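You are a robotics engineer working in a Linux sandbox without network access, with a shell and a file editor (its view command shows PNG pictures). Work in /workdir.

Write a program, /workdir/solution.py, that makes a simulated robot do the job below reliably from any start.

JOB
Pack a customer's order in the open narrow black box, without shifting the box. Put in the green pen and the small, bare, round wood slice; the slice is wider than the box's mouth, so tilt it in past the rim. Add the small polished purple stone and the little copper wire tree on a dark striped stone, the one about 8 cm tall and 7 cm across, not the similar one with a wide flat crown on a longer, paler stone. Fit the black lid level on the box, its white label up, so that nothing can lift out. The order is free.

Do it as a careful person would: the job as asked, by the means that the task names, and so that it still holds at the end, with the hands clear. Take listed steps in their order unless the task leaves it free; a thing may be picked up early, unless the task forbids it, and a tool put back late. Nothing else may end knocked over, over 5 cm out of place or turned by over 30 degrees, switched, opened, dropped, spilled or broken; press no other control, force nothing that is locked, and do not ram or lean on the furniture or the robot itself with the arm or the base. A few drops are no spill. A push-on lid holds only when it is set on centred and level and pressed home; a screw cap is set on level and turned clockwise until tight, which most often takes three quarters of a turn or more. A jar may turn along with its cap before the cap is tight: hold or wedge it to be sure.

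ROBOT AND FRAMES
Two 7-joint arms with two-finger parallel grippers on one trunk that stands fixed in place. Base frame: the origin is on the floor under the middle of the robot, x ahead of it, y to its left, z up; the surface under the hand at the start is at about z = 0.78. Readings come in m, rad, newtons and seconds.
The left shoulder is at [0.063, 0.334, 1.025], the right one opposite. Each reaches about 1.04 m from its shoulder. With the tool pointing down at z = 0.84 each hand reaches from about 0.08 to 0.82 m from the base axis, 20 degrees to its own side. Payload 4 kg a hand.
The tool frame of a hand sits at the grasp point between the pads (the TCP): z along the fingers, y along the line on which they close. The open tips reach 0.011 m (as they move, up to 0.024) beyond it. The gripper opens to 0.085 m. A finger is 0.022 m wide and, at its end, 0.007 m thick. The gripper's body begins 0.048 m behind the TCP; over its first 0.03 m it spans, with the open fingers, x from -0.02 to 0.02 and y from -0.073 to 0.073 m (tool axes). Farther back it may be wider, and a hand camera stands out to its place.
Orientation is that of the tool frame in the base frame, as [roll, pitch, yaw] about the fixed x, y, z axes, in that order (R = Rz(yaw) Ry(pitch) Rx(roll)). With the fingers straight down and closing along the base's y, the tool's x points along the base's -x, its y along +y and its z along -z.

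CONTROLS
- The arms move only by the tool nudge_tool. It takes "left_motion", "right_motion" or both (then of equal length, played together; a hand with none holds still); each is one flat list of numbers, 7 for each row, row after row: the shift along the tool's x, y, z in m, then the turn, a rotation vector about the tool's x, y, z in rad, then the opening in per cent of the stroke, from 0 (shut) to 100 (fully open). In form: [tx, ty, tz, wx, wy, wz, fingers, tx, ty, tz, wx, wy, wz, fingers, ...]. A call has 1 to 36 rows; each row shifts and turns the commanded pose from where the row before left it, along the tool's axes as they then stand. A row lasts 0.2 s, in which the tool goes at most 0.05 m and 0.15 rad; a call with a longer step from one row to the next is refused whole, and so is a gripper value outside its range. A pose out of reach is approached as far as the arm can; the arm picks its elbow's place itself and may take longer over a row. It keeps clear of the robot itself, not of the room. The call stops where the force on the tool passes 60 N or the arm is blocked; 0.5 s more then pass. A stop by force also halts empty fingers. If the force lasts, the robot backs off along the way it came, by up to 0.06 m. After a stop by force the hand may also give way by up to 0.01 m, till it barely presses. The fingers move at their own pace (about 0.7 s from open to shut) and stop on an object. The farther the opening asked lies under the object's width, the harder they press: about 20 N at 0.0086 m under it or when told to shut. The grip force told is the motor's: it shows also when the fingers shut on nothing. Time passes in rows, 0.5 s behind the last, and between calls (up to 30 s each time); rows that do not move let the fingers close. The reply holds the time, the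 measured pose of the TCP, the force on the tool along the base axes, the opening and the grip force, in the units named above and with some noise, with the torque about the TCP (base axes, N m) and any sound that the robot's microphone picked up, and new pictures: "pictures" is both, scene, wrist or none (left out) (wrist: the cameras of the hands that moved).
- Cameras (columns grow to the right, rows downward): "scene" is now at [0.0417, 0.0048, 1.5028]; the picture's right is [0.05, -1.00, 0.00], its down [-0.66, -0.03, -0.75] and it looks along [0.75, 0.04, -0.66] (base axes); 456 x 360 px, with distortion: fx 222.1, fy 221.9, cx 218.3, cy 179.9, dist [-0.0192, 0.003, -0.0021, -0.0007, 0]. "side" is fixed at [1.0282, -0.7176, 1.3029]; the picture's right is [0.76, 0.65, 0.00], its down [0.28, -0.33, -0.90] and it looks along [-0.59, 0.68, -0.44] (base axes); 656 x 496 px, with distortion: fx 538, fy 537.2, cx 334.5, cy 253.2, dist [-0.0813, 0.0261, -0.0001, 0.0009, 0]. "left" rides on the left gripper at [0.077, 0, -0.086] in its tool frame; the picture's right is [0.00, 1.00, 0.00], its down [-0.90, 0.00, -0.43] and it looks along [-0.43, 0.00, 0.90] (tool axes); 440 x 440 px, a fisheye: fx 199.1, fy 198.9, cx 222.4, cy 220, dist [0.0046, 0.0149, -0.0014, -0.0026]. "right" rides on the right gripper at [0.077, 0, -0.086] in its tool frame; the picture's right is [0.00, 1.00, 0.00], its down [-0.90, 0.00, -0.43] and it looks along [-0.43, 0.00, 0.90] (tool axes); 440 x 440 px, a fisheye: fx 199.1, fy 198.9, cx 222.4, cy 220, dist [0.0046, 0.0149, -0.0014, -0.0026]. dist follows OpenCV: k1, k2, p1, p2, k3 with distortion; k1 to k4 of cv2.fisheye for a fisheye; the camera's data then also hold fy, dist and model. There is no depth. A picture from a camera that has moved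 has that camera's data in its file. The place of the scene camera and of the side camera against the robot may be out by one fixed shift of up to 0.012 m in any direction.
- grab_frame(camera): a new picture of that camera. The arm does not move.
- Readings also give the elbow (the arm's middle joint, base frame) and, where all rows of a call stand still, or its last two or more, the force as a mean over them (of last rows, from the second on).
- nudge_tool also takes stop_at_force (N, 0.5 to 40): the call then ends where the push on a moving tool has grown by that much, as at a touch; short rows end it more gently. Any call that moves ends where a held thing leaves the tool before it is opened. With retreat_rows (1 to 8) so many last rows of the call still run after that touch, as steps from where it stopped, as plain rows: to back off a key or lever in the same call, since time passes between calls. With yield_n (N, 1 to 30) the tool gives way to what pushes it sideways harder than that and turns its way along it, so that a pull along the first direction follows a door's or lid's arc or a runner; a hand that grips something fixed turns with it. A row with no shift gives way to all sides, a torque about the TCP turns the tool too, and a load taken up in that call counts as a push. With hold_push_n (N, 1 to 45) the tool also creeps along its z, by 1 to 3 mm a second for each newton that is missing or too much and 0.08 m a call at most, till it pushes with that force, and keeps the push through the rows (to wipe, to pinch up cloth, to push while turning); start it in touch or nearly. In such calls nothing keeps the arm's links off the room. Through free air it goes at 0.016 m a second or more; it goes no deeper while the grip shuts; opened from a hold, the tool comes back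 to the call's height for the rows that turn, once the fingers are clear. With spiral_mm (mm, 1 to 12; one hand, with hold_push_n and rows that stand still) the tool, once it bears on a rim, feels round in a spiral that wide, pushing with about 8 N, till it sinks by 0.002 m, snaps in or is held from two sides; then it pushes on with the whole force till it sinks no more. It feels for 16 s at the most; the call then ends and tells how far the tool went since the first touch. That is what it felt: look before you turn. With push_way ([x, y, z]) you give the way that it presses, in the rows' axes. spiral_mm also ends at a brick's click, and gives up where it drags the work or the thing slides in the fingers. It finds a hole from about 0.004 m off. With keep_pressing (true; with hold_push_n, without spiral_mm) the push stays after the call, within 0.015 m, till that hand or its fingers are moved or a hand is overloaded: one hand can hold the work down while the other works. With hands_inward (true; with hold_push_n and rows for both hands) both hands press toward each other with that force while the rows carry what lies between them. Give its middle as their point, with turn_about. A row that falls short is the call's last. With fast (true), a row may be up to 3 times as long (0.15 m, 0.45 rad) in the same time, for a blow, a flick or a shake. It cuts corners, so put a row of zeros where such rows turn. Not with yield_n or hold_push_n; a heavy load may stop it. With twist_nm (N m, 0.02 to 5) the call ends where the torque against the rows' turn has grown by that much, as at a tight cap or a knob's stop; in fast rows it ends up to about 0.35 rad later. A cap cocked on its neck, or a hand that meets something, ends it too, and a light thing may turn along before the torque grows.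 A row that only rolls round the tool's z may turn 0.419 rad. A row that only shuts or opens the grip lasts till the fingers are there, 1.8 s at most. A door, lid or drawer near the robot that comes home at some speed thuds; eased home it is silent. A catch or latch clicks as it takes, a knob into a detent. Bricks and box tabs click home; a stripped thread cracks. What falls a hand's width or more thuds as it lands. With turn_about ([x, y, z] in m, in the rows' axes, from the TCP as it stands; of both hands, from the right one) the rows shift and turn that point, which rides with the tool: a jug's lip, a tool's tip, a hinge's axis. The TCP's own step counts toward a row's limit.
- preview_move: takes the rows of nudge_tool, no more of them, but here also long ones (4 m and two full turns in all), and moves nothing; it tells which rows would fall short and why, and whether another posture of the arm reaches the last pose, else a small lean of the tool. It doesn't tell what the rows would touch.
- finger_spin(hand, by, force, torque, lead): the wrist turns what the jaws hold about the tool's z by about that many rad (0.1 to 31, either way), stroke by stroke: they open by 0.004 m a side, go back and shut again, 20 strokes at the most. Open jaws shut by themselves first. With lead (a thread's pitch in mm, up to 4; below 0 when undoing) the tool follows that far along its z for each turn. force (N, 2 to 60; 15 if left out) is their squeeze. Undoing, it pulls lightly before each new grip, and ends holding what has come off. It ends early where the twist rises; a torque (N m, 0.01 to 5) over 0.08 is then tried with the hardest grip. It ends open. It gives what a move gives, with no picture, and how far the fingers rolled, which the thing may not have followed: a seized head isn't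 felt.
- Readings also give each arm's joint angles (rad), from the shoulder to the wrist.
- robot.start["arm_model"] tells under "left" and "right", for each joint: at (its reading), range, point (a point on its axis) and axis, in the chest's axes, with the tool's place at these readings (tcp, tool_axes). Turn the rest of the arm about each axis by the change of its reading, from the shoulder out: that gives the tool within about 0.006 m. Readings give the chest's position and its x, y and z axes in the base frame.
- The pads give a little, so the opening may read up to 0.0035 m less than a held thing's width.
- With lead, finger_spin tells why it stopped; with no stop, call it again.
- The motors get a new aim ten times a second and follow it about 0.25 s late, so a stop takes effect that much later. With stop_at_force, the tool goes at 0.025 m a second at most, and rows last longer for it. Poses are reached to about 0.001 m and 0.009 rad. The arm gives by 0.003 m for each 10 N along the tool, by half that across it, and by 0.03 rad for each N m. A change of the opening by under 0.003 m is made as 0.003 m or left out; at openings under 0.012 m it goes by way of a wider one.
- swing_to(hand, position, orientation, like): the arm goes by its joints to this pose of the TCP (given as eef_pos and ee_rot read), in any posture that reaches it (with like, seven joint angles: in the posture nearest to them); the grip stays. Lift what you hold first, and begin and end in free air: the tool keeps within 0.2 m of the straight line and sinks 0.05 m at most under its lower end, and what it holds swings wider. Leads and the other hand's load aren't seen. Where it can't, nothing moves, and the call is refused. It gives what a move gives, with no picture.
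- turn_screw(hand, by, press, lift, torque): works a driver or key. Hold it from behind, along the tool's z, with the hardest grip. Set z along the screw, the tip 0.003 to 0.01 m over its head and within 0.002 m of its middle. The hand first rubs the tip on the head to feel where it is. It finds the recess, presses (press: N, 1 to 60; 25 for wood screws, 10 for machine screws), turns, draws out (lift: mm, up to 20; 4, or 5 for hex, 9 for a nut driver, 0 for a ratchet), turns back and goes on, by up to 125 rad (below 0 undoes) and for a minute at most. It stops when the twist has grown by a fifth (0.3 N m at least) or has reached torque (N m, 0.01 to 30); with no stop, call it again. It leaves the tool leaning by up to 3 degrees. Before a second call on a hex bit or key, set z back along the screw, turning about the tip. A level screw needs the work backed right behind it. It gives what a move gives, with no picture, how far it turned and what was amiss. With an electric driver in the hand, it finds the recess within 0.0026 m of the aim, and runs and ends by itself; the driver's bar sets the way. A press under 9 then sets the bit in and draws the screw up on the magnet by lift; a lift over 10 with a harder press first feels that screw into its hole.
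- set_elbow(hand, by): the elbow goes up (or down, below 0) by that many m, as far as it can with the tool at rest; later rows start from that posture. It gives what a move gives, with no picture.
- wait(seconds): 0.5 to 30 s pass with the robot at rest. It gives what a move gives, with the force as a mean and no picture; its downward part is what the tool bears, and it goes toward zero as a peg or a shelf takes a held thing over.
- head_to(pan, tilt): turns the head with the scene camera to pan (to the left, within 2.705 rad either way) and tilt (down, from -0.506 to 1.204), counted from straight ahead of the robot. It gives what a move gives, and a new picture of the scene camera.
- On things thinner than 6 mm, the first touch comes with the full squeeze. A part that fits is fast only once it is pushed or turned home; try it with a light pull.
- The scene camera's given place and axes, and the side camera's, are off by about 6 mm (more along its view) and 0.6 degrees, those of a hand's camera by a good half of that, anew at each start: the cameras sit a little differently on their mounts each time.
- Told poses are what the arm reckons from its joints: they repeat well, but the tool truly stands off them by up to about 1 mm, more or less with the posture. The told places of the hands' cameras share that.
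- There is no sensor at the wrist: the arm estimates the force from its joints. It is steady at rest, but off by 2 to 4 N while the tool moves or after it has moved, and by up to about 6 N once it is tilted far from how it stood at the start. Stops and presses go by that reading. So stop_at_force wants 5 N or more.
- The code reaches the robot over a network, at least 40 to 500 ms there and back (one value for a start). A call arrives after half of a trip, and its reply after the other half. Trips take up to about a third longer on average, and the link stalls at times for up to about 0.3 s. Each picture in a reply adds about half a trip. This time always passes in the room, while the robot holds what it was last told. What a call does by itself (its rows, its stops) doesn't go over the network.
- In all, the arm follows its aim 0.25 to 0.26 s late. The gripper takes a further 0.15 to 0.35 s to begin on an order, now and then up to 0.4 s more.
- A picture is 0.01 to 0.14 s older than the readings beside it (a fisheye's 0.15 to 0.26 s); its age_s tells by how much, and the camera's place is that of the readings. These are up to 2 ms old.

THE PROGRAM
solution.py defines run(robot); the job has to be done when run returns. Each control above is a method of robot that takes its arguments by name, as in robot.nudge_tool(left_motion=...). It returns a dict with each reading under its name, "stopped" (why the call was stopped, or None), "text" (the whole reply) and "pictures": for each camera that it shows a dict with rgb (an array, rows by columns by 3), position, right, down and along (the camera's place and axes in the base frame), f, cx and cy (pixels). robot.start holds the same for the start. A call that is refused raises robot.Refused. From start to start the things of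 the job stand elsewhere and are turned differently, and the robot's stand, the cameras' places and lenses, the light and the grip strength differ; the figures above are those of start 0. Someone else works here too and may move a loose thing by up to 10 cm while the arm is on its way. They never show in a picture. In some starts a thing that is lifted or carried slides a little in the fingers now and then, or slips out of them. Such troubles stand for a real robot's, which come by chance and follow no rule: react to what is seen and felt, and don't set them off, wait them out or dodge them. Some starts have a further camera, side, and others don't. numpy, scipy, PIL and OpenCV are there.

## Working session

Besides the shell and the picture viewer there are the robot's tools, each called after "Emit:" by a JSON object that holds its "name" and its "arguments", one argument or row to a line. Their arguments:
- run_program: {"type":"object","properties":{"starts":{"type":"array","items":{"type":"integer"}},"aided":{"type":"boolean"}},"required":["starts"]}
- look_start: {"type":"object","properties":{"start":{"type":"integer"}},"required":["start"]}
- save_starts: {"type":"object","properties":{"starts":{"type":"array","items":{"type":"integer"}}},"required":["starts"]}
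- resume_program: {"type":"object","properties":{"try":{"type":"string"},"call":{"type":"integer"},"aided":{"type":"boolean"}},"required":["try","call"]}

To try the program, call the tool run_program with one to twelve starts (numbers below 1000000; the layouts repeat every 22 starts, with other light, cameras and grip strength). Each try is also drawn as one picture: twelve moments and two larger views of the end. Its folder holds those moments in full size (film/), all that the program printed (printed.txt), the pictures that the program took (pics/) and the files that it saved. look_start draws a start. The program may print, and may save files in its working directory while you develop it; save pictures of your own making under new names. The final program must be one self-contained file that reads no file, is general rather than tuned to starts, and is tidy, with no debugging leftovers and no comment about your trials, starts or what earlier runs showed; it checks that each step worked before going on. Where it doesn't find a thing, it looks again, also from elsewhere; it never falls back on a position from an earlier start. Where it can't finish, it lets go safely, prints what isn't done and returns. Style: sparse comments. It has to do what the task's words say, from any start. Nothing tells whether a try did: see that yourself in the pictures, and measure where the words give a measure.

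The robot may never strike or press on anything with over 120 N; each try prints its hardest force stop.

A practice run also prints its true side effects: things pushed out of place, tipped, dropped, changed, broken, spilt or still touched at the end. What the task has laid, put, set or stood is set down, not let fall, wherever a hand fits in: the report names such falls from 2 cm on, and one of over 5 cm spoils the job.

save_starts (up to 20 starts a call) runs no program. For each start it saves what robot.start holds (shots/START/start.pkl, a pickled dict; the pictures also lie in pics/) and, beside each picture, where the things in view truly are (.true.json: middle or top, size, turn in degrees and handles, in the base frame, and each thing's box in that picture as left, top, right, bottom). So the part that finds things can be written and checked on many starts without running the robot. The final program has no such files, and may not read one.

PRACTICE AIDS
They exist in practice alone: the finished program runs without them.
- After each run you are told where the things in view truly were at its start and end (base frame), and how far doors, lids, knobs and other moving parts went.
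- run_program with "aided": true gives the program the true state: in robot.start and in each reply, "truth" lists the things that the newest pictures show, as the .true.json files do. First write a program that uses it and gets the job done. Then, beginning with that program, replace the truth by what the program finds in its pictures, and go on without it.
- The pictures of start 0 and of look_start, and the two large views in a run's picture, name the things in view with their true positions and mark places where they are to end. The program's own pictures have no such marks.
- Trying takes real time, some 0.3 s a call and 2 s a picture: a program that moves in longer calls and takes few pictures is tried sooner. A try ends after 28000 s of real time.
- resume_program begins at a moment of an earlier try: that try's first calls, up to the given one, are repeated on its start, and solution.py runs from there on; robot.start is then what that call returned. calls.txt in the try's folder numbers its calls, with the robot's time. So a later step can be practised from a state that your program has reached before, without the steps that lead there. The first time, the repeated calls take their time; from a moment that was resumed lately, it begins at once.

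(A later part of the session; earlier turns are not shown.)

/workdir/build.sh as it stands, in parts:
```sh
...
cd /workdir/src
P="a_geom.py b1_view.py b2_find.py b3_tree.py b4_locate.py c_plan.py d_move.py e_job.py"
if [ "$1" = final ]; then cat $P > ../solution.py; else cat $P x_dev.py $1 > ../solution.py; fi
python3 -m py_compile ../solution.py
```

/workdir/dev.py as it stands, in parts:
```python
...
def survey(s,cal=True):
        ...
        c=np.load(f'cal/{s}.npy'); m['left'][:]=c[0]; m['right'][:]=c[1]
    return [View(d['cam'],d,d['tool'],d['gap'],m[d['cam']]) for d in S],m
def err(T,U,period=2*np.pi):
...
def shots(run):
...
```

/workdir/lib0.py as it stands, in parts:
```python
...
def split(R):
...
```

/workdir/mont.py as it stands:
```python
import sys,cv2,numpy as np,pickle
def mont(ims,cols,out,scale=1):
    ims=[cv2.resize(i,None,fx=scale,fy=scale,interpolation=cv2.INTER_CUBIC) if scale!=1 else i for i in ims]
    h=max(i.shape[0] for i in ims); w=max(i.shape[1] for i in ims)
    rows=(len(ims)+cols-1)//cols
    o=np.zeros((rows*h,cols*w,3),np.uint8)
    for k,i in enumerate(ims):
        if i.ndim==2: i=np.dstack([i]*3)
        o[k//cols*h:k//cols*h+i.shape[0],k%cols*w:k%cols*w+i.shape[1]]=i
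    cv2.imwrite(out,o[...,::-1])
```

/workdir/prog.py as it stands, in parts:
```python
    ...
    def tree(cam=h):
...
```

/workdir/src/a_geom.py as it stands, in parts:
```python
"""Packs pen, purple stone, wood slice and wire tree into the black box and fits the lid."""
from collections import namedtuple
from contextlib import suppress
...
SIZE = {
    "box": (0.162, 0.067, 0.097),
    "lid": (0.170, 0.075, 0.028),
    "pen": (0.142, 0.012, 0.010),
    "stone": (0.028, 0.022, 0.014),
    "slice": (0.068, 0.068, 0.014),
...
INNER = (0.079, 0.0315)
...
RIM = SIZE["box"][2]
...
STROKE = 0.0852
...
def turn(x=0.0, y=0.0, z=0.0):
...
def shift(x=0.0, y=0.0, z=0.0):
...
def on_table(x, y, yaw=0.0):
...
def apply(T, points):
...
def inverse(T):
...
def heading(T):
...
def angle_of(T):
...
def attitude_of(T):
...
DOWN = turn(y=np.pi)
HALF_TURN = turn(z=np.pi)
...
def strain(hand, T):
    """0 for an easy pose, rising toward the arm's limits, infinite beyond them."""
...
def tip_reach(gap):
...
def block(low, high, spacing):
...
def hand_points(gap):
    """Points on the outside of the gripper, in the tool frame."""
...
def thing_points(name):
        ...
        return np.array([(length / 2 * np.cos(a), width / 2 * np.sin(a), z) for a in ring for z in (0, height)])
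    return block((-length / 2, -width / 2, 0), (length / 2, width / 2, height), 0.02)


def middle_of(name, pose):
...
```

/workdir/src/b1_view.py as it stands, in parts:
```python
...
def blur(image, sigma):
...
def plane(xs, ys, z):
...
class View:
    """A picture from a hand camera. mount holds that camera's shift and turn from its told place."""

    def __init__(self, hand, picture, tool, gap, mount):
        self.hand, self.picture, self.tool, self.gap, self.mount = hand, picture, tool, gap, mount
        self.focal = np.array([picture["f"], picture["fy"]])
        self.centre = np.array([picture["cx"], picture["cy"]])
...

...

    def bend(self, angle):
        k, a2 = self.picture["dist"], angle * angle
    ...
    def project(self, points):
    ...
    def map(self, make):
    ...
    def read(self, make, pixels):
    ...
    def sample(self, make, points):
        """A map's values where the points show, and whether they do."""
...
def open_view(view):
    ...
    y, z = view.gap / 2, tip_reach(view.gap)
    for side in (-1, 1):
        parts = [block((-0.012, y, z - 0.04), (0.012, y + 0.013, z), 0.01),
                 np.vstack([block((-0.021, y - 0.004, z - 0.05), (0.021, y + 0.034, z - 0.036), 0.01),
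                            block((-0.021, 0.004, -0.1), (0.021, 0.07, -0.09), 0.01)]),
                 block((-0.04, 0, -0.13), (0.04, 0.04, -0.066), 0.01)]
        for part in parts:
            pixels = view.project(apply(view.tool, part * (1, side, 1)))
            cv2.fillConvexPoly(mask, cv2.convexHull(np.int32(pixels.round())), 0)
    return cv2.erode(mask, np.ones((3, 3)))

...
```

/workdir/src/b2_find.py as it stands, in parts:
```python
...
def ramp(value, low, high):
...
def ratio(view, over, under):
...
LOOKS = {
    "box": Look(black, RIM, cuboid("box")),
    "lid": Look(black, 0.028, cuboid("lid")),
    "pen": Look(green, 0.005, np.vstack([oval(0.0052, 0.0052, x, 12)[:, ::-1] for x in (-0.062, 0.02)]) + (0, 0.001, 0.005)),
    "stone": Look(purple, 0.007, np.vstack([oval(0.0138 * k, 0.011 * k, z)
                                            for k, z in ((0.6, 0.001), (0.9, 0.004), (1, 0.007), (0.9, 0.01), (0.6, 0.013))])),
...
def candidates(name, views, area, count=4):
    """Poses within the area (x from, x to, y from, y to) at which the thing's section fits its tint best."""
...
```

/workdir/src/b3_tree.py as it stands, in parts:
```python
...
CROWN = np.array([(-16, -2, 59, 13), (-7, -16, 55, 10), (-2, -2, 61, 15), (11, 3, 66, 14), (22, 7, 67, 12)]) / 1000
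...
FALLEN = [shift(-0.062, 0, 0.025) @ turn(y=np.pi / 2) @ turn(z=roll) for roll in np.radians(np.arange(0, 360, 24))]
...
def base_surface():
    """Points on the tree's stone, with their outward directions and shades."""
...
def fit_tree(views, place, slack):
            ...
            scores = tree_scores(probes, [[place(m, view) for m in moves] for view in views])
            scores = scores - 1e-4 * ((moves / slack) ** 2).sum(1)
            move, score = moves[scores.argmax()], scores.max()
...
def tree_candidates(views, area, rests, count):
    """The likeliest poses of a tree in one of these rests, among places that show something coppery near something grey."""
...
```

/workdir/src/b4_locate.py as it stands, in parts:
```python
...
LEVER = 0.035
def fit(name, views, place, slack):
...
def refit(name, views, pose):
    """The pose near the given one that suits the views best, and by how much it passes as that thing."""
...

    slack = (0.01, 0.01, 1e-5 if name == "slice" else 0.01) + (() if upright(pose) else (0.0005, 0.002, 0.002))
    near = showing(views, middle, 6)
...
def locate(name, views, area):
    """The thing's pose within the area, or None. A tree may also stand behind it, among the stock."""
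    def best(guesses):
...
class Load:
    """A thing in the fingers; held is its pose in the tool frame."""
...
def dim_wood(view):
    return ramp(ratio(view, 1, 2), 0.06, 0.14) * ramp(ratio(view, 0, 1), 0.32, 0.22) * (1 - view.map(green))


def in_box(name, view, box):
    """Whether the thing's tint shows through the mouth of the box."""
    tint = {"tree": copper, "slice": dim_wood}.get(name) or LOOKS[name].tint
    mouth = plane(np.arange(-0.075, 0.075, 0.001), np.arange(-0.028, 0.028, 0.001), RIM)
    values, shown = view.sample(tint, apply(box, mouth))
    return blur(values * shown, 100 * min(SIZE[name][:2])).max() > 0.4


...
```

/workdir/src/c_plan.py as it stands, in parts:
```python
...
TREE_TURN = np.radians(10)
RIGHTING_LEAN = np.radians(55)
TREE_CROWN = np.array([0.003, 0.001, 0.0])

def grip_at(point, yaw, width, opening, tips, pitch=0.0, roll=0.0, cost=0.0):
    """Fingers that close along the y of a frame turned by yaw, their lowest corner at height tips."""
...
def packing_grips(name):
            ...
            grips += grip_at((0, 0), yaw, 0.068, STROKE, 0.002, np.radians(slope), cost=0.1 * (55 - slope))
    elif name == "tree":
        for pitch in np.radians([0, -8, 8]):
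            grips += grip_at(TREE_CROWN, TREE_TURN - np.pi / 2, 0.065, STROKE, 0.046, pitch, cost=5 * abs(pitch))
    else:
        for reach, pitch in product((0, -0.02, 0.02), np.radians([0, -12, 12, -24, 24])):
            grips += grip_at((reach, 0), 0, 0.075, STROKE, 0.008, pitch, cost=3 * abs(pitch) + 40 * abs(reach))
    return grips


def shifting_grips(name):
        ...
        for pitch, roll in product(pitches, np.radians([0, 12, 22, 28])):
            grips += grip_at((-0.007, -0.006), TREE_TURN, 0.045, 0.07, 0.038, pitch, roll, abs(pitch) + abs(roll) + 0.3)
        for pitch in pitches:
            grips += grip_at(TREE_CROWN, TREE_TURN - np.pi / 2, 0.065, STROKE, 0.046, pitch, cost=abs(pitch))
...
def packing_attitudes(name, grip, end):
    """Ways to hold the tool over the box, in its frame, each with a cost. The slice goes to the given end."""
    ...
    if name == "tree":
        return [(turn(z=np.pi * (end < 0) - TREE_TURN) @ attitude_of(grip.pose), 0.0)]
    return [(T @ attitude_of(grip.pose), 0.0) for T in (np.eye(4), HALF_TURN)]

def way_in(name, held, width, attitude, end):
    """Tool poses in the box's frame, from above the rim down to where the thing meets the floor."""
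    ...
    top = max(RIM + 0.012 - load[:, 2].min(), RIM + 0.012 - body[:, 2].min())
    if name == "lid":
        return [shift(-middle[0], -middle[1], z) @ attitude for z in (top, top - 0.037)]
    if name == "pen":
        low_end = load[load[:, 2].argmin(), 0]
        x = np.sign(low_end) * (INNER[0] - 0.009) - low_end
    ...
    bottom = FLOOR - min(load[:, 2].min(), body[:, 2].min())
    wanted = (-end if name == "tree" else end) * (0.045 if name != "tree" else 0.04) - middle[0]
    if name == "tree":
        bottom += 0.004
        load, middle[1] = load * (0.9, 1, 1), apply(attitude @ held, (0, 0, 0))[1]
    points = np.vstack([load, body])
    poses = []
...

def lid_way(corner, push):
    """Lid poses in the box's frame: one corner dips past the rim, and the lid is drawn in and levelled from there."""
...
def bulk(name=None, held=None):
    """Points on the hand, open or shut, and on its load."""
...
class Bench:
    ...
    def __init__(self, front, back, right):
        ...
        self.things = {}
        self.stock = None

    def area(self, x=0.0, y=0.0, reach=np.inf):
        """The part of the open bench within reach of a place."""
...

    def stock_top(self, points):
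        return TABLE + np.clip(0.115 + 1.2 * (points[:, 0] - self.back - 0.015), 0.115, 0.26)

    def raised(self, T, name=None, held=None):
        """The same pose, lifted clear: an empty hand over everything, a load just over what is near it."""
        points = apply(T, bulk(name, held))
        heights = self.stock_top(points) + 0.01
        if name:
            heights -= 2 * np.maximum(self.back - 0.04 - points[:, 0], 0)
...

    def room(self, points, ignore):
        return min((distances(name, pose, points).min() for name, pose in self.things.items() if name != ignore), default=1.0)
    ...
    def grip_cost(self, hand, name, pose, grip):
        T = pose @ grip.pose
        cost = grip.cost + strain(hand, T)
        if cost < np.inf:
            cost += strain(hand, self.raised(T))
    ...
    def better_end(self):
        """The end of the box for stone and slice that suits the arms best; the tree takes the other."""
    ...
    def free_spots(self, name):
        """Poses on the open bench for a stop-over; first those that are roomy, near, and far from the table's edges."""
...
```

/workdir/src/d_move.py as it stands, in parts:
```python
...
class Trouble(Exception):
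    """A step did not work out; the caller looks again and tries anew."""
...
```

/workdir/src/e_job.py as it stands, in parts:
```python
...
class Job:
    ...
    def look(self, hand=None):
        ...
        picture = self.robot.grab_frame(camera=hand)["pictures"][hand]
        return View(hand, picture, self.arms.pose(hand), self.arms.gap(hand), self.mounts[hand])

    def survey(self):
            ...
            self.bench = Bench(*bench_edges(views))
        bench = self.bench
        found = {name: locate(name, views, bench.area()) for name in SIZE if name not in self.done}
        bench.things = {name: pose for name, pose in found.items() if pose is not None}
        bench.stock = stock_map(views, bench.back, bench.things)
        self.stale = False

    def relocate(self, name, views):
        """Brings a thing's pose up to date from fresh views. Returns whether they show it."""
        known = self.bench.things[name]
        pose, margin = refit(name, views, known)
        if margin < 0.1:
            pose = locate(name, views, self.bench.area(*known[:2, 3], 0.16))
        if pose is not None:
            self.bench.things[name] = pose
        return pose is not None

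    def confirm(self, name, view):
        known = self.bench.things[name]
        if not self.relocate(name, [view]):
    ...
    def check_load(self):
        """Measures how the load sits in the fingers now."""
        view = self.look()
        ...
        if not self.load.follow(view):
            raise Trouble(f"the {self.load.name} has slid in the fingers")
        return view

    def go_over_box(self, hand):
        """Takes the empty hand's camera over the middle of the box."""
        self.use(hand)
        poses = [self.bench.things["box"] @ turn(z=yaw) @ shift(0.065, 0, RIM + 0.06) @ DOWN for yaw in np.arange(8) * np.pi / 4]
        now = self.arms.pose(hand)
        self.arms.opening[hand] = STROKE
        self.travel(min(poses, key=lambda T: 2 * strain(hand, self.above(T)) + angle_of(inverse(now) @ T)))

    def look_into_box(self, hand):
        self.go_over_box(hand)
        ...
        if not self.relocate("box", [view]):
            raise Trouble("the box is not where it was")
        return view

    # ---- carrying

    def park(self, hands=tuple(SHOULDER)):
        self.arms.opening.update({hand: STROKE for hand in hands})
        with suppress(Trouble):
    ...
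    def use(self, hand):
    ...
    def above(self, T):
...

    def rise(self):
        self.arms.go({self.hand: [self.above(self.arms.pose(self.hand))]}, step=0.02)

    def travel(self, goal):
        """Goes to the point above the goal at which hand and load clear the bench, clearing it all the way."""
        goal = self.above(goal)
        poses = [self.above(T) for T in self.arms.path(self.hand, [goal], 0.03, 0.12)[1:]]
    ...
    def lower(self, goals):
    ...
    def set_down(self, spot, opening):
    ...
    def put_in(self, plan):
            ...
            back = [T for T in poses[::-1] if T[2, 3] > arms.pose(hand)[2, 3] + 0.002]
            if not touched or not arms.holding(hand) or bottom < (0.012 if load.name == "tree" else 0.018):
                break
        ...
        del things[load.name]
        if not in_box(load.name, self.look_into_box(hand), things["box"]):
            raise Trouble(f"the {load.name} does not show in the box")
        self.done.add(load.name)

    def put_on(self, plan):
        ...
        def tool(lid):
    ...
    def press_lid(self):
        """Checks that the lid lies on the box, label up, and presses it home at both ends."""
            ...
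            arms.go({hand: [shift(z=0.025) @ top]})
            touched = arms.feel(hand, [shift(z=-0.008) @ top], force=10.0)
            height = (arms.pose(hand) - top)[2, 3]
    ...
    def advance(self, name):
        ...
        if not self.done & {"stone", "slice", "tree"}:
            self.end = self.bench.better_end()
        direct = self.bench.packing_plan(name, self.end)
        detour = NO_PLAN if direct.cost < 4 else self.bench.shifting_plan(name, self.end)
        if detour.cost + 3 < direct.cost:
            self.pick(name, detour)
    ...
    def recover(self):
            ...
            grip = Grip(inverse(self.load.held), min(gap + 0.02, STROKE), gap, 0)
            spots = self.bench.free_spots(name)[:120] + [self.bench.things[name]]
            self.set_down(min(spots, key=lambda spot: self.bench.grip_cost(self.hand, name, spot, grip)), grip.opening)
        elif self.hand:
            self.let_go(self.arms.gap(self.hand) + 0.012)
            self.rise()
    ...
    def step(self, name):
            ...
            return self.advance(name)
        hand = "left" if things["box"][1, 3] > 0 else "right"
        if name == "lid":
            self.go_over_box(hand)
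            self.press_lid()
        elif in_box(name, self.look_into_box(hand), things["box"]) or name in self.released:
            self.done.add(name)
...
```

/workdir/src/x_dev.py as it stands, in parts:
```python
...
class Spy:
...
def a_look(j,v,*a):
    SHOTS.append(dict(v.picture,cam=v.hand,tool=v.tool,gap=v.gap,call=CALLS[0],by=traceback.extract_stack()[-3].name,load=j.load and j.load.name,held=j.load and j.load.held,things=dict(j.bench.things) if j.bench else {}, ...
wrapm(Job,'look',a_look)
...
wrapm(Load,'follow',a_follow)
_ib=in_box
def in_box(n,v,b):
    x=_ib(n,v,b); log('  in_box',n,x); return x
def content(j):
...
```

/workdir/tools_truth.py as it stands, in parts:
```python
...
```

View /workdir/v/a.png

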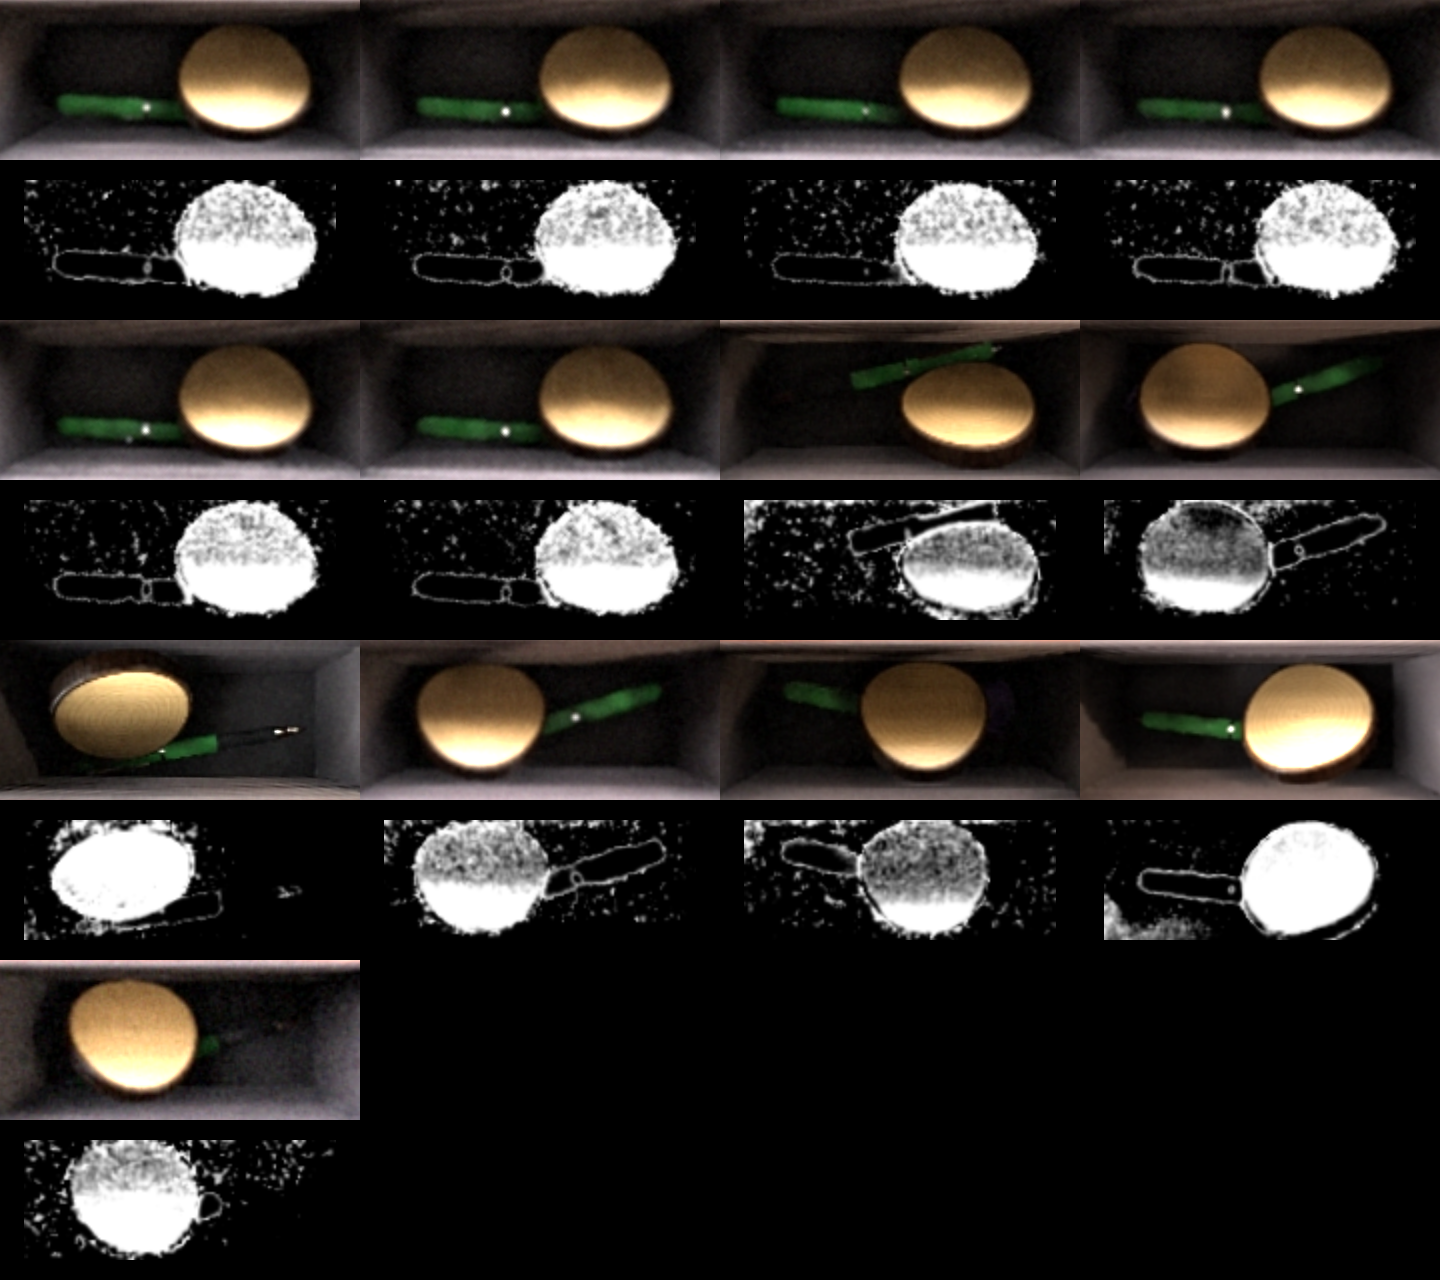

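```bash
cd /workdir && cat > t27.py <<'E'
from dev import *
D=[]
for p in sorted(glob.glob('runs/018_*/log.pkl')+glob.glob('runs/020_*/log.pkl')):
    run=p.split('/')[1]; prev=None
    for d in shots(run):
        if d['load']=='tree' and d['by']=='check_load' and 'tree' in d['truth'] and d['truth']['tree']['tilt']<=1:
            D.append((run,d))
stone=np.array([-0.004,0.004,0.015])
for k in (1,0.5,0.3,0.2):
  print(k)
  for run,d in D:
    v=d['view']; t=d['truth']['tree']; T=shift(*t['centre'])@turn(z=np.radians(t['yaw']))@shift(z=-0.0395)
    start=d['held']; pads=shift(z=tip_reach(v.gap)-0.006)
    slid=lambda m: pads@shift(*m[:3])@turn(0,m[3]/LEVER,m[4]/LEVER)@inverse(pads)@start
    m,q=fit('tree',[v],lambda m,v:v.tool@slid(m),k*np.array((0.002,0.0005,0.001,0.002,0.0005)))
    e=lambda H:(np.round((apply(H,stone)-apply(inverse(v.tool)@T,stone))*1000,1),round(np.degrees(angle_of(inverse(H)@inverse(v.tool)@T)),1))
    print('  ',run,d['call'],'q %.2f'%q,'fit',*e(slid(m)),'  prior',*e(start))
E
python3 t27.py
```

```text
1
   018_start1 154 q 0.84 fit [-0.6 -0.2 -0.2] 6.5   prior [-0.1 -0.4 -0.8] 0.7
   018_start4 192 q 0.88 fit [ 1.2  0.8 -0.3] 1.2   prior [0.8 0.7 0. ] 1.5
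   018_start6 156 q 0.89 fit [ 1.4 -0.2 -1.1] 2.5   prior [ 0.6 -0.5 -0.3] 3.0
   020_start0 195 q 0.90 fit [ 0.5 -0.1 -1.4] 3.6   prior [0.8 0.3 0.2] 0.8
   020_start0 198 q 0.92 fit [-0.3  0.1  1. ] 0.8   prior [ 1.8  0.  -2.2] 2.4
   020_start1 117 q 0.78 fit [-0.6 -0.8  0.3] 1.3   prior [-0.8 -0.9 -1. ] 0.4
   020_start1 170 q 0.84 fit [ 1.4 -0.5 -4.9] 7.3   prior [-0.4 -0.3  0.4] 1.4
   020_start1 192 q 0.85 fit [ 0.5  0.4 -3.9] 7.2   prior [-1.3 -0.   0.3] 2.0
   020_start2 441 q 0.90 fit [-2.4  1.8  4.4] 2.4   prior [-0.1  1.   0.3] 1.2
   020_start3 183 q 0.90 fit [-0.7 -0.6 -1.2] 3.6   prior [-0.1  0.  -0.5] 0.8
   020_start5 103 q 0.91 fit [-1.4 -0.4  1.8] 1.7   prior [-0.2 -0.3 -0.5] 3.8
0.5
   018_start1 154 q 0.86 fit [-0.6 -0.4 -0.2] 5.0   prior [-0.1 -0.4 -0.8] 0.7
   018_start4 192 q 0.88 fit [ 1.2  0.8 -0.3] 1.2   prior [0.8 0.7 0. ] 1.5
   018_start6 156 q 0.89 fit [ 1.1 -0.5 -0.1] 2.2   prior [ 0.6 -0.5 -0.3] 3.0
   020_start0 195 q 0.90 fit [ 0.2 -0.1 -0.8] 3.1   prior [0.8 0.3 0.2] 0.8
   020_start0 198 q 0.91 fit [ 0.2  0.1 -0.7] 2.1   prior [ 1.8  0.  -2.2] 2.4
   020_start1 117 q 0.78 fit [-0.4 -0.5 -0. ] 0.8   prior [-0.8 -0.9 -1. ] 0.4
   020_start1 170 q 0.84 fit [ 1.1 -0.4 -4.2] 6.8   prior [-0.4 -0.3  0.4] 1.4
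   020_start1 192 q 0.84 fit [ 0.6  0.4 -3.6] 6.8   prior [-1.3 -0.   0.3] 2.0
   020_start2 441 q 0.89 fit [-2.4  2.1  3.8] 3.9   prior [-0.1  1.   0.3] 1.2
   020_start3 183 q 0.90 fit [-1.3 -0.3  0.6] 3.6   prior [-0.1  0.  -0.5] 0.8
   020_start5 103 q 0.90 fit [-1.3 -0.2  0.3] 5.0   prior [-0.2 -0.3 -0.5] 3.8
0.3
   018_start1 154 q 0.86 fit [-0.6 -0.4 -0.2] 5.0   prior [-0.1 -0.4 -0.8] 0.7
   018_start4 192 q 0.88 fit [ 1.2  0.7 -0. ] 1.6   prior [0.8 0.7 0. ] 1.5
   018_start6 156 q 0.88 fit [ 1.2 -0.2 -1.3] 3.4   prior [ 0.6 -0.5 -0.3] 3.0
   020_start0 195 q 0.90 fit [ 0.3 -0.1 -0.8] 2.9   prior [0.8 0.3 0.2] 0.8
   020_start0 198 q 0.91 fit [ 0.1  0.1 -0.8] 2.3   prior [ 1.8  0.  -2.2] 2.4
   020_start1 117 q 0.78 fit [-0.2 -0.5 -0.9] 0.3   prior [-0.8 -0.9 -1. ] 0.4
   020_start1 170 q 0.81 fit [-0.  -0.4 -0.9] 2.8   prior [-0.4 -0.3  0.4] 1.4
   020_start1 192 q 0.83 fit [-0.3  0.5 -1.5] 6.0   prior [-1.3 -0.   0.3] 2.0
   020_start2 441 q 0.87 fit [-2.2  2.3  3.5] 3.8   prior [-0.1  1.   0.3] 1.2
   020_start3 183 q 0.90 fit [-1.3 -0.   0.7] 2.8   prior [-0.1  0.  -0.5] 0.8
   020_start5 103 q 0.90 fit [-1.  -0.2 -0.2] 4.8   prior [-0.2 -0.3 -0.5] 3.8
0.2
   018_start1 154 q 0.85 fit [-0.6 -0.4 -0.2] 5.0   prior [-0.1 -0.4 -0.8] 0.7
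   018_start4 192 q 0.88 fit [ 1.2  0.7 -0. ] 1.6   prior [0.8 0.7 0. ] 1.5
   018_start6 156 q 0.88 fit [ 0.9 -0.5 -0.6] 3.3   prior [ 0.6 -0.5 -0.3] 3.0
   020_start0 195 q 0.89 fit [ 0.3 -0.1 -0.5] 1.9   prior [0.8 0.3 0.2] 0.8
   020_start0 198 q 0.90 fit [ 0.4  0.1 -1.3] 3.0   prior [ 1.8  0.  -2.2] 2.4
   020_start1 117 q 0.78 fit [-0.1 -0.5 -0.9] 0.5   prior [-0.8 -0.9 -1. ] 0.4
   020_start1 170 q 0.81 fit [ 0.  -0.3 -0.9] 3.0   prior [-0.4 -0.3  0.4] 1.4
   020_start1 192 q 0.84 fit [-0.6  0.1 -0.1] 2.8   prior [-1.3 -0.   0.3] 2.0
   020_start2 441 q 0.85 fit [-0.9  1.4  0.2] 2.6   prior [-0.1  1.   0.3] 1.2
   020_start3 183 q 0.89 fit [-1.3 -0.   0.7] 2.3   prior [-0.1  0.  -0.5] 0.8
   020_start5 103 q 0.89 fit [-0.9 -0.3  0. ] 4.0   prior [-0.2 -0.3 -0.5] 3.8
```

```bash
cd /workdir && cp -r src src_020 && python3 - <<'E'
def sub(f,a,b):
    s=open('src/'+f).read(); assert s.count(a)==1,(f,a,s.count(a)); open('src/'+f,'w').write(s.replace(a,b))
sub('a_geom.py','from collections import namedtuple','from collections import Counter, namedtuple')
sub('a_geom.py','''    return block((-length / 2, -width / 2, 0), (length / 2, width / 2, height), 0.02)
''','''    if name == "tree":
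        stone = base_surface()[0][::3]
        crown = [ball[:3] + way * ball[3] for ball in CROWN for way in np.vstack([np.eye(3), -np.eye(3)])]
        return np.vstack([stone[::4], stone[-20:], stone[-20:] * (0.85, 0.85, 0), crown])
    return block((-length / 2, -width / 2, 0), (length / 2, width / 2, height), 0.02)
''')
# view
sub('b1_view.py','''mount holds that camera's shift and turn from its told place."""

    def __init__(self, hand, picture, tool, gap, mount):
        self.hand, self.picture, self.tool, self.gap, self.mount = hand, picture, tool, gap, mount
''','''mount holds that camera's shift and turn from its told place."""

    def __init__(self, picture, tool, gap, mount, covers=()):
        self.picture, self.tool, self.gap, self.mount, self.covers = picture, tool, gap, mount, covers
''')
sub('b1_view.py','''    def bend(self, angle):''','''    def past(self, load):
        """The same view, less what the load hides."""
        return View(self.picture, self.tool, self.gap, self.mount, [apply(load.held, thing_points(load.name))])

    def bend(self, angle):''')
sub('b1_view.py','''    for side in (-1, 1):
        parts = [block((-0.012, y, z - 0.04), (0.012, y + 0.013, z), 0.01),
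                 np.vstack([block((-0.021, y - 0.004, z - 0.05), (0.021, y + 0.034, z - 0.036), 0.01),
                            block((-0.021, 0.004, -0.1), (0.021, 0.07, -0.09), 0.01)]),
                 block((-0.04, 0, -0.13), (0.04, 0.04, -0.066), 0.01)]
        for part in parts:
            pixels = view.project(apply(view.tool, part * (1, side, 1)))
            cv2.fillConvexPoly(mask, cv2.convexHull(np.int32(pixels.round())), 0)
''','''    half = [block((-0.012, y, z - 0.04), (0.012, y + 0.013, z), 0.01),
            np.vstack([block((-0.021, y - 0.004, z - 0.05), (0.021, y + 0.034, z - 0.036), 0.01),
                       block((-0.021, 0.004, -0.1), (0.021, 0.07, -0.09), 0.01)]),
            block((-0.04, 0, -0.13), (0.04, 0.04, -0.066), 0.01)]
    for part in [*half, *(part * (1, -1, 1) for part in half), *view.covers]:
        pixels = view.project(apply(view.tool, part))
        cv2.fillConvexPoly(mask, cv2.convexHull(np.int32(pixels.round())), 0)
''')
sub('b3_tree.py','scores - 1e-4 * ((moves','scores - 0.001 * ((moves')
sub('b4_locate.py','(0.0005, 0.002, 0.002))','(0.0015, 0.006, 0.006))')
sub('b4_locate.py','''    """The thing's pose within the area, or None. A tree may also stand behind it, among the stock."""''','''    """Like refit, for the best pose within the area. A tree may also stand behind it, among the stock."""''')
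sub('b4_locate.py','''    if name == "tree":
        pose, margin = best(tree_candidates(views, np.add(area, (0, 0.11, 0, 0)), [np.eye(4)], 10))
        if margin < 0.08:
            fallen, lead = best(tree_candidates(views, area, FALLEN, 4))
            pose, margin = (fallen, lead) if lead > max(margin, 0) + 0.05 * (margin > 0) else (pose, margin)
    else:
        pose, margin = best(candidates(name, views, area))
    return pose if margin > 0 else None
''','''    if name != "tree":
        return best(candidates(name, views, area))
    standing = best(tree_candidates(views, np.add(area, (0, 0.11, 0, 0)), [np.eye(4)], 10))
    # A single view leaves too much freedom to tell a fallen tree.
    if standing[1] > 0.08 or len(views) == 1:
        return standing
    fallen = best(tree_candidates(views, area, FALLEN, 4))
    return fallen if fallen[1] > standing[1] + 0.08 * (standing[1] > 0) else standing
''')
sub('b4_locate.py','ramp(ratio(view, 0, 1), 0.32, 0.22) * (1 - view.map(green))','ramp(ratio(view, 0, 1), 0.36, 0.26) * (1 - view.map(green))')
sub('b4_locate.py','''def in_box(name, view, box):
    """Whether the thing's tint shows through the mouth of the box."""
    tint = {"tree": copper, "slice": dim_wood}.get(name) or LOOKS[name].tint
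    mouth = plane(np.arange(-0.075, 0.075, 0.001), np.arange(-0.028, 0.028, 0.001), RIM)
    values, shown = view.sample(tint, apply(box, mouth))
    return blur(values * shown, 100 * min(SIZE[name][:2])).max() > 0.4
''','''def place_in_box(name, view, box):
    """Where along the box the thing shows in a view from over its mouth, or None."""
    tint, height = {"pen": (green, 0.01), "stone": (purple, 0.012), "slice": (dim_wood, 0.038), "tree": (copper, 0.065)}[name]
    xs = np.arange(-INNER[0], INNER[0], 0.001)
    values, shown = view.sample(tint, apply(box, plane(xs, np.arange(-INNER[1], INNER[1], 0.001), height)))
    amount = cv2.GaussianBlur(values * shown, (0, 0), 200 * SIZE[name][1], borderType=cv2.BORDER_CONSTANT).max(1)
    return xs[amount.argmax()] if amount.max() > 0.33 else None
''')
# plan
sub('c_plan.py','''            grips += grip_at((-0.007, -0.006), TREE_TURN, 0.045, 0.07, 0.038, pitch, roll, abs(pitch) + abs(roll) + 0.3)
''','''            across = grip_at((-0.007, -0.006), TREE_TURN, 0.045, 0.07, 0.038, pitch, roll, abs(pitch) + abs(roll) + 0.3)
            grips += [grip._replace(pose=grip.pose @ shift(z=DEEPER * roll)) for grip in across]
''')
sub('c_plan.py','TREE_CROWN = ','DEEPER = 0.016\nTREE_CROWN = ')
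sub('c_plan.py','''        return [(turn(z=np.pi * (end < 0) - TREE_TURN) @ attitude_of(grip.pose), 0.0)]
''','''        level = turn(z=np.pi * (end < 0) - TREE_TURN) @ attitude_of(grip.pose)
        return [(turn(y=end * lean) @ level, 10 * (0.16 - lean)) for lean in (0.16, 0.08, 0.0)]
''')
sub('c_plan.py','''    wanted = (-end if name == "tree" else end) * (0.045 if name != "tree" else 0.04) - middle[0]
    if name == "tree":
        bottom += 0.004
        load, middle[1] = load * (0.9, 1, 1), apply(attitude @ held, (0, 0, 0))[1]
''','''    wanted = (-end if name == "tree" else end) * 0.05 - middle[0]
''')
sub('c_plan.py','''    if name == "lid":
        return [shift(-middle[0]''','''    if name == "lid":
        return [shift(-middle[0]''')
sub('c_plan.py','''def lid_way(''','''def rolling_way(place, end, yaw):
    """Tool poses in the box's frame: the shut fingers go in behind the slice and roll it toward its end."""
    def fingers(x, z, lean):
        return shift(end * x, 0, z) @ turn(y=end * lean) @ turn(z=yaw) @ DOWN @ shift(z=-tip_reach(0.0))

    behind = max(end * place - 0.054, -0.064)
    lean = np.interp(behind, (-0.064, -0.025), (0.4, 0.0))
    return [fingers(behind, RIM + 0.012, lean), fingers(behind, 0.022, lean), fingers(-0.016, 0.03, 0.0),
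            fingers(-0.024, 0.032, 0.0), fingers(-0.024, RIM + 0.012, 0.0)]


def lid_way(''')
sub('c_plan.py','''        self.stock = None
''','''        self.stock = None
        self.tries = Counter()
''')
sub('c_plan.py','''    def raised(self, T, name=None, held=None):
        """The same pose, lifted clear: an empty hand over everything, a load just over what is near it."""
        points = apply(T, bulk(name, held))
        heights = self.stock_top(points) + 0.01
''','''    def raised(self, T, name=None, held=None, over_stock=True):
        """The same pose, lifted clear: an empty hand over everything, a load just over what is near it."""
        points = apply(T, bulk(name, held))
        heights = (self.stock_top(points) + 0.01) * over_stock
''')
sub('c_plan.py','''    def room(self, points, ignore):''','''    def way_out(self, T, name, held):
        """Tool poses that draw a thing forward out of the front row of the stock."""
        def clearance(way):
            return sum(min(self.stock(apply(P @ held, thing_points(name))).min(), 0.02) for P in way)

        depth = (T @ held)[0, 3] - self.back + 0.12
        ways = [[shift(-d, slant * d) @ T for d in np.arange(0, depth, 0.02)] for slant in (0.0, -0.3, 0.3)]
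        return [self.raised(P, name, held, over_stock=False) for P in max(ways, key=clearance)]

    def room(self, points, ignore):''')
sub('c_plan.py','cost = grip.cost + strain(hand, T)\n','cost = grip.cost + strain(hand, T) + 0.3 * self.tries[hand, grip.pose.tobytes()]\n')
# job
sub('e_job.py','return View(hand, picture,','return View(picture,')
sub('e_job.py','''        bench = self.bench
        found = {name: locate(name, views, bench.area()) for name in SIZE if name not in self.done}
        bench.things = {name: pose for name, pose in found.items() if pose is not None}
        bench.stock''','''        bench = self.bench
        if "box" in bench.things:
            self.relocate("box", views)
        for name in SIZE:
            if name not in self.done and not (name == "box" and name in bench.things):
                bench.things.pop(name, None)
                pose, margin = locate(name, views, bench.area())
                if margin > 0 and not bench.over_box(middle_of(name, pose)):
                    bench.things[name] = pose
        bench.stock''')
sub('c_plan.py','''    def stock_top(self, points):''','''    def over_box(self, point):
        return "box" in self.things and (abs(apply(inverse(self.things["box"]), point)[:2]) < INNER).all()

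    def stock_top(self, points):''')
sub('e_job.py','''        if margin < 0.1:
            pose = locate(name, views, self.bench.area(*known[:2, 3], 0.16))
        if pose is not None:
            self.bench.things[name] = pose
        return pose is not None
''','''        if margin < 0.1:
            elsewhere = locate(name, views, self.bench.area(*known[:2, 3], 0.16))
            pose, margin = max((pose, margin + 0.1), elsewhere, key=lambda f: f[1])
        if margin > 0:
            flipped = name == "box" and angle_of(inverse(known) @ pose) > np.pi / 2
            self.bench.things[name] = pose @ HALF_TURN if flipped else pose
        return margin > 0
''')
sub('e_job.py','''        """Measures how the load sits in the fingers now."""''','''        """Measures how the load sits in the fingers now. Returns the view past it."""''')
sub('e_job.py','''has slid in the fingers")
        return view
''','''has slid in the fingers")
        return view.past(self.load)
''')
sub('e_job.py','''    def rise(self):
        self.arms.go({self.hand: [self.above(self.arms.pose(self.hand))]}, step=0.02)
''','''    def rise(self):
        now, load = self.arms.pose(self.hand), self.load
        if load and (now @ load.held)[0, 3] > self.bench.back - 0.01:
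            self.arms.go({self.hand: self.bench.way_out(now, load.name, load.held)}, step=0.02)
        self.arms.go({self.hand: [self.above(self.arms.pose(self.hand))]}, step=0.02)
''')
sub('e_job.py','''        self.use(hand)
        arms.opening[hand] = STROKE
        self.travel(things[name] @ grip.pose)
''','''        self.use(hand)
        self.bench.tries[hand, grip.pose.tobytes()] += 1
        arms.opening[hand] = STROKE
        self.travel(things[name] @ grip.pose)
''')
sub('e_job.py','''bottom < (0.012 if load.name == "tree" else 0.018):''','''bottom < 0.017:''')
sub('e_job.py','''        if not in_box(load.name, self.look_into_box(hand), things["box"]):
            raise Trouble(f"the {load.name} does not show in the box")
        self.done.add(load.name)
''','''        if self.find_in_box(load.name, hand) is None:
            raise Trouble(f"the {load.name} does not show in the box")
        self.done.add(load.name)

    def make_room(self):
        """Rolls the slice to an end of the box if it lies where the tree is to stand."""
        for _ in range(3):
            place = self.find_in_box("slice")
            if place is not None and abs(place) > 0.01:
                self.end = int(np.sign(place))
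            if place is None or abs(place) > 0.02:
                return
            box = self.bench.things["box"]
            ways = [(hand, [box @ T for T in rolling_way(place, self.end, yaw)])
                    for hand in SHOULDER for yaw in (np.pi / 2, -np.pi / 2)]
            hand, way = min(ways, key=lambda w: sum(strain(w[0], T) for T in w[1]) + (w[0] != self.hand))
            self.use(hand)
            self.arms.opening[hand] = 0.0
            self.travel(way[0])
            self.lower(way[:3])
            self.lower(way[3:])
''')
sub('e_job.py','''            raise Trouble("the box is not where it was")
        return view
''','''            raise Trouble("the box is not where it was")
        return view

    def find_in_box(self, name, hand=None):
        view = self.look_into_box(hand)
        return place_in_box(name, view, self.bench.things["box"])
''')
sub('e_job.py','''    def go_over_box(self, hand):
        """Takes the empty hand's camera over the middle of the box."""
        self.use(hand)
        poses = [self.bench.things["box"] @ turn(z=yaw) @ shift(0.065, 0, RIM + 0.06) @ DOWN for yaw in np.arange(8) * np.pi / 4]
''','''    def go_over_box(self, hand=None):
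        """Takes an empty hand's camera over the middle of the box."""
        box = self.bench.things["box"]
        hand = hand or self.hand or ("left" if box[1, 3] > 0 else "right")
        self.use(hand)
        poses = [box @ turn(z=yaw) @ shift(0.065, 0, RIM + 0.06) @ DOWN for yaw in np.arange(8) * np.pi / 4]
''')
sub('e_job.py','def look_into_box(self, hand):','def look_into_box(self, hand=None):')
sub('e_job.py','def find_in_box(self, name, hand=None):\n        view = self.look_into_box(hand)','def find_in_box(self, name):\n        view = self.look_into_box()')
sub('e_job.py','self.find_in_box(load.name, hand)','self.find_in_box(load.name)')
sub('e_job.py','[shift(z=-0.008) @ top], force=10.0)','[shift(z=-0.016) @ top], force=10.0)')
sub('e_job.py','''            self.end = self.bench.better_end()
''','''            self.end = self.bench.better_end()
        if name == "tree":
            self.make_room()
''')
sub('e_job.py','''        hand = "left" if things["box"][1, 3] > 0 else "right"
        if name == "lid":
            self.go_over_box(hand)
            self.press_lid()
        elif in_box(name, self.look_into_box(hand), things["box"]) or name in self.released:''','''        if name == "lid":
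            self.go_over_box()
            self.press_lid()
        elif self.find_in_box(name) is not None or name in self.released:''')
sub('e_job.py','''            spots = self.bench.free_spots(name)[:120] + [self.bench.things[name]]
            self.set_down(min(spots, key=lambda spot: self.bench.grip_cost(self.hand, name, spot, grip)), grip.opening)
        elif self.hand:
''','''            was = self.bench.things[name]
            rest = inverse(on_table(*was[:2, 3], heading(was))) @ was
            spots = [spot @ rest for spot in self.bench.free_spots(name)[:120]] + [was]
            self.set_down(min(spots, key=lambda spot: self.bench.grip_cost(self.hand, name, spot, grip)), grip.opening)
        elif self.hand:
''')
sub('x_dev.py','cam=v.hand','cam=(a[0] if a and a[0] else j.hand)')
sub('x_dev.py','''_ib=in_box
def in_box(n,v,b):
    x=_ib(n,v,b); log('  in_box',n,x); return x''','''_ib=place_in_box
def place_in_box(n,v,b):
    x=_ib(n,v,b); t=TRUTH.get(n); log('  in_box',n,'True' if x is not None else 'NOT SEEN',x is not None and round(x*1000),t and r1(apply(inverse(b),t['centre']))); return x
_rw=rolling_way
def rolling_way(p,e,y):
    if y>0: log('  ROLL',round(p*1000),e)
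    return _rw(p,e,y)''')
s=open('dev.py').read().replace("View(d['cam'],d,","View(d,"); open('dev.py','w').write(s)
E
cat > t28.py <<'E'
from dev import *
from collections import defaultdict
P=thing_points('tree'); print(len(P),P.min(0),P.max(0)); Q=apply(turn(z=-TREE_TURN),P); print(Q.min(0),Q.max(0), Q[Q[:,2]<.035].min(0),Q[Q[:,2]<.035].max(0))
g=packing_grips('tree')[0]
for A,c in packing_attitudes('tree',g,1):
    w=way_in('tree',inverse(g.pose),g.width,A,1); L=apply(w[-1]@inverse(g.pose),P); s=L[L[:,2]<.04]; print(c,np.round([T[0,3]*1000 for T in w]),np.round(w[-1][:3,3]*1000),np.round(s.min(0)*1000),np.round(s.max(0)*1000))
for pl in (0.019,0.01,0,-0.009):
    w=rolling_way(pl,1,np.pi/2)
    for a,b in zip(w,w[1:]):
        H=np.vstack([apply(T,hand_points(0.0)) for T in (a,b)]); H=H[H[:,2]<RIM]; 
        if len(H): print(pl,np.round(H.min(0)*1000),np.round(H.max(0)*1000))
R=defaultdict(list); B=[]
for p in sorted(glob.glob('runs/018_*/log.pkl')+glob.glob('runs/020_*/log.pkl')):
    run=p.split('/')[1]
    for d in shots(run):
        if d['by']=='check_load' and d['load']!='lid':
            B.append((round(refit('box',[d['view'].past(Load(d['load'],d['held']))],d['things']['box'])[1],2),d['load']))
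        if d['by']!='look_into_box': continue
        v=d['view']; box=refit('box',[v],d['things']['box'])[0]
        for n in ('pen','stone','slice','tree'):
            t=d['truth'].get(n); inside=bool(t and (abs(apply(inverse(box),t['centre'])[:2])<INNER).all())
            tint,height={"pen": (green, 0.01), "stone": (purple, 0.012), "slice": (dim_wood, 0.038), "tree": (copper, 0.065)}[n]
            values, shown = v.sample(tint, apply(box, plane(np.arange(-INNER[0], INNER[0], 0.001), np.arange(-INNER[1], INNER[1], 0.001), height)))
            q=cv2.GaussianBlur(values * shown, (0, 0), 200 * SIZE[n][1], borderType=cv2.BORDER_CONSTANT).max()
            later=[m for m in ('pen','stone','slice','tree')[('pen','stone','slice','tree').index(n)+1:] if m in d['truth'] and (abs(apply(inverse(box),d['truth'][m]['centre'])[:2])<INNER).all()]
            if not later: R[n,inside].append(round(float(q),2))
for k in R: print(k,sorted(R[k],reverse=not k[1])[:12])
print(sorted(B)[:20])
E
python3 t28.py
```

```text
135 [-0.03519465 -0.026       0.        ] [0.034      0.03024916 0.08      ]
[-0.03572543 -0.02438946  0.        ] [0.034699   0.02925402 0.08      ] [-0.03572543 -0.02210341  0.        ] [0.02531479 0.02925402 0.03074023]
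0.0 [-28. -28. -28. -28. -28. -28. -25. -25. -25.] [-25.  -2.  70.] [-72. -25.   4.] [-12.  27.  39.]
0.8 [-32. -32. -32. -32. -32. -32. -25. -25. -23.] [-23.  -2.  69.] [-66. -25.   4.] [-5. 27. 38.]
1.6 [-36. -36. -36. -36. -36. -26. -26. -26. -11.] [-11.  -2.  68.] [-50. -25.   4.] [11. 27. 35.]
0.019 [-75. -20.  21.] [24. 20. 96.]
0.019 [-75. -20.  21.] [26. 20. 96.]
0.019 [-66. -20.  30.] [26. 20. 96.]
0.019 [-66. -20.  32.] [18. 20. 96.]
0.01 [-73. -20.  21.] [34. 20. 96.]
0.01 [-73. -20.  21.] [34. 20. 96.]
0.01 [-66. -20.  30.] [26. 20. 96.]
0.01 [-66. -20.  32.] [18. 20. 96.]
0 [-75. -20.  20.] [31. 20. 96.]
0 [-75. -20.  20.] [31. 20. 96.]
0 [-66. -20.  30.] [26. 20. 96.]
0 [-66. -20.  32.] [18. 20. 96.]
-0.009 [-75. -20.  19.] [28. 20. 93.]
-0.009 [-75. -20.  19.] [28. 20. 94.]
-0.009 [-66. -20.  30.] [26. 20. 96.]
-0.009 [-66. -20.  32.] [18. 20. 96.]
('pen', True) [0.98, 0.98, 0.99, 0.99, 0.99, 0.99, 0.99, 0.99, 0.99, 1.0]
('stone', False) [0.2, 0.14, 0.09, 0.07, 0.06, 0.04, 0.04, 0.02, 0.02, 0.01]
('slice', False) [0.2, 0.2, 0.19, 0.18, 0.18, 0.17, 0.17, 0.14, 0.14, 0.11, 0.11, 0.09]
('tree', False) [0.32, 0.27, 0.23, 0.23, 0.22, 0.22, 0.21, 0.19, 0.18, 0.18, 0.17, 0.17]
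('stone', True) [0.95, 0.96, 0.97, 0.98, 0.98, 0.98, 0.98, 0.99, 0.99, 0.99]
('slice', True) [0.79, 0.8, 0.85, 0.89, 0.9, 0.92, 0.92, 0.92, 0.92, 0.92, 0.92, 0.93]
('tree', True) [0.81, 0.82, 0.82, 0.83, 0.83, 0.83, 0.83, 0.83, 0.83, 0.85, 0.86, 0.87]
[(np.float64(0.19), 'pen'), (np.float64(0.2), 'slice'), (np.float64(0.2), 'slice'), (np.float64(0.22), 'stone'), (np.float64(0.23), 'pen'), (np.float64(0.23), 'pen'), (np.float64(0.23), 'slice'), (np.float64(0.25), 'pen'), (np.float64(0.25), 'slice'), (np.float64(0.25), 'stone'), (np.float64(0.25), 'tree'), (np.float64(0.26), 'slice'), (np.float64(0.26), 'slice'), (np.float64(0.27), 'slice'), (np.float64(0.27), 'slice'), (np.float64(0.27), 'slice'), (np.float64(0.27), 'slice'), (np.float64(0.27), 'slice'), (np.float64(0.27), 'slice'), (np.float64(0.28), 'slice')]
```

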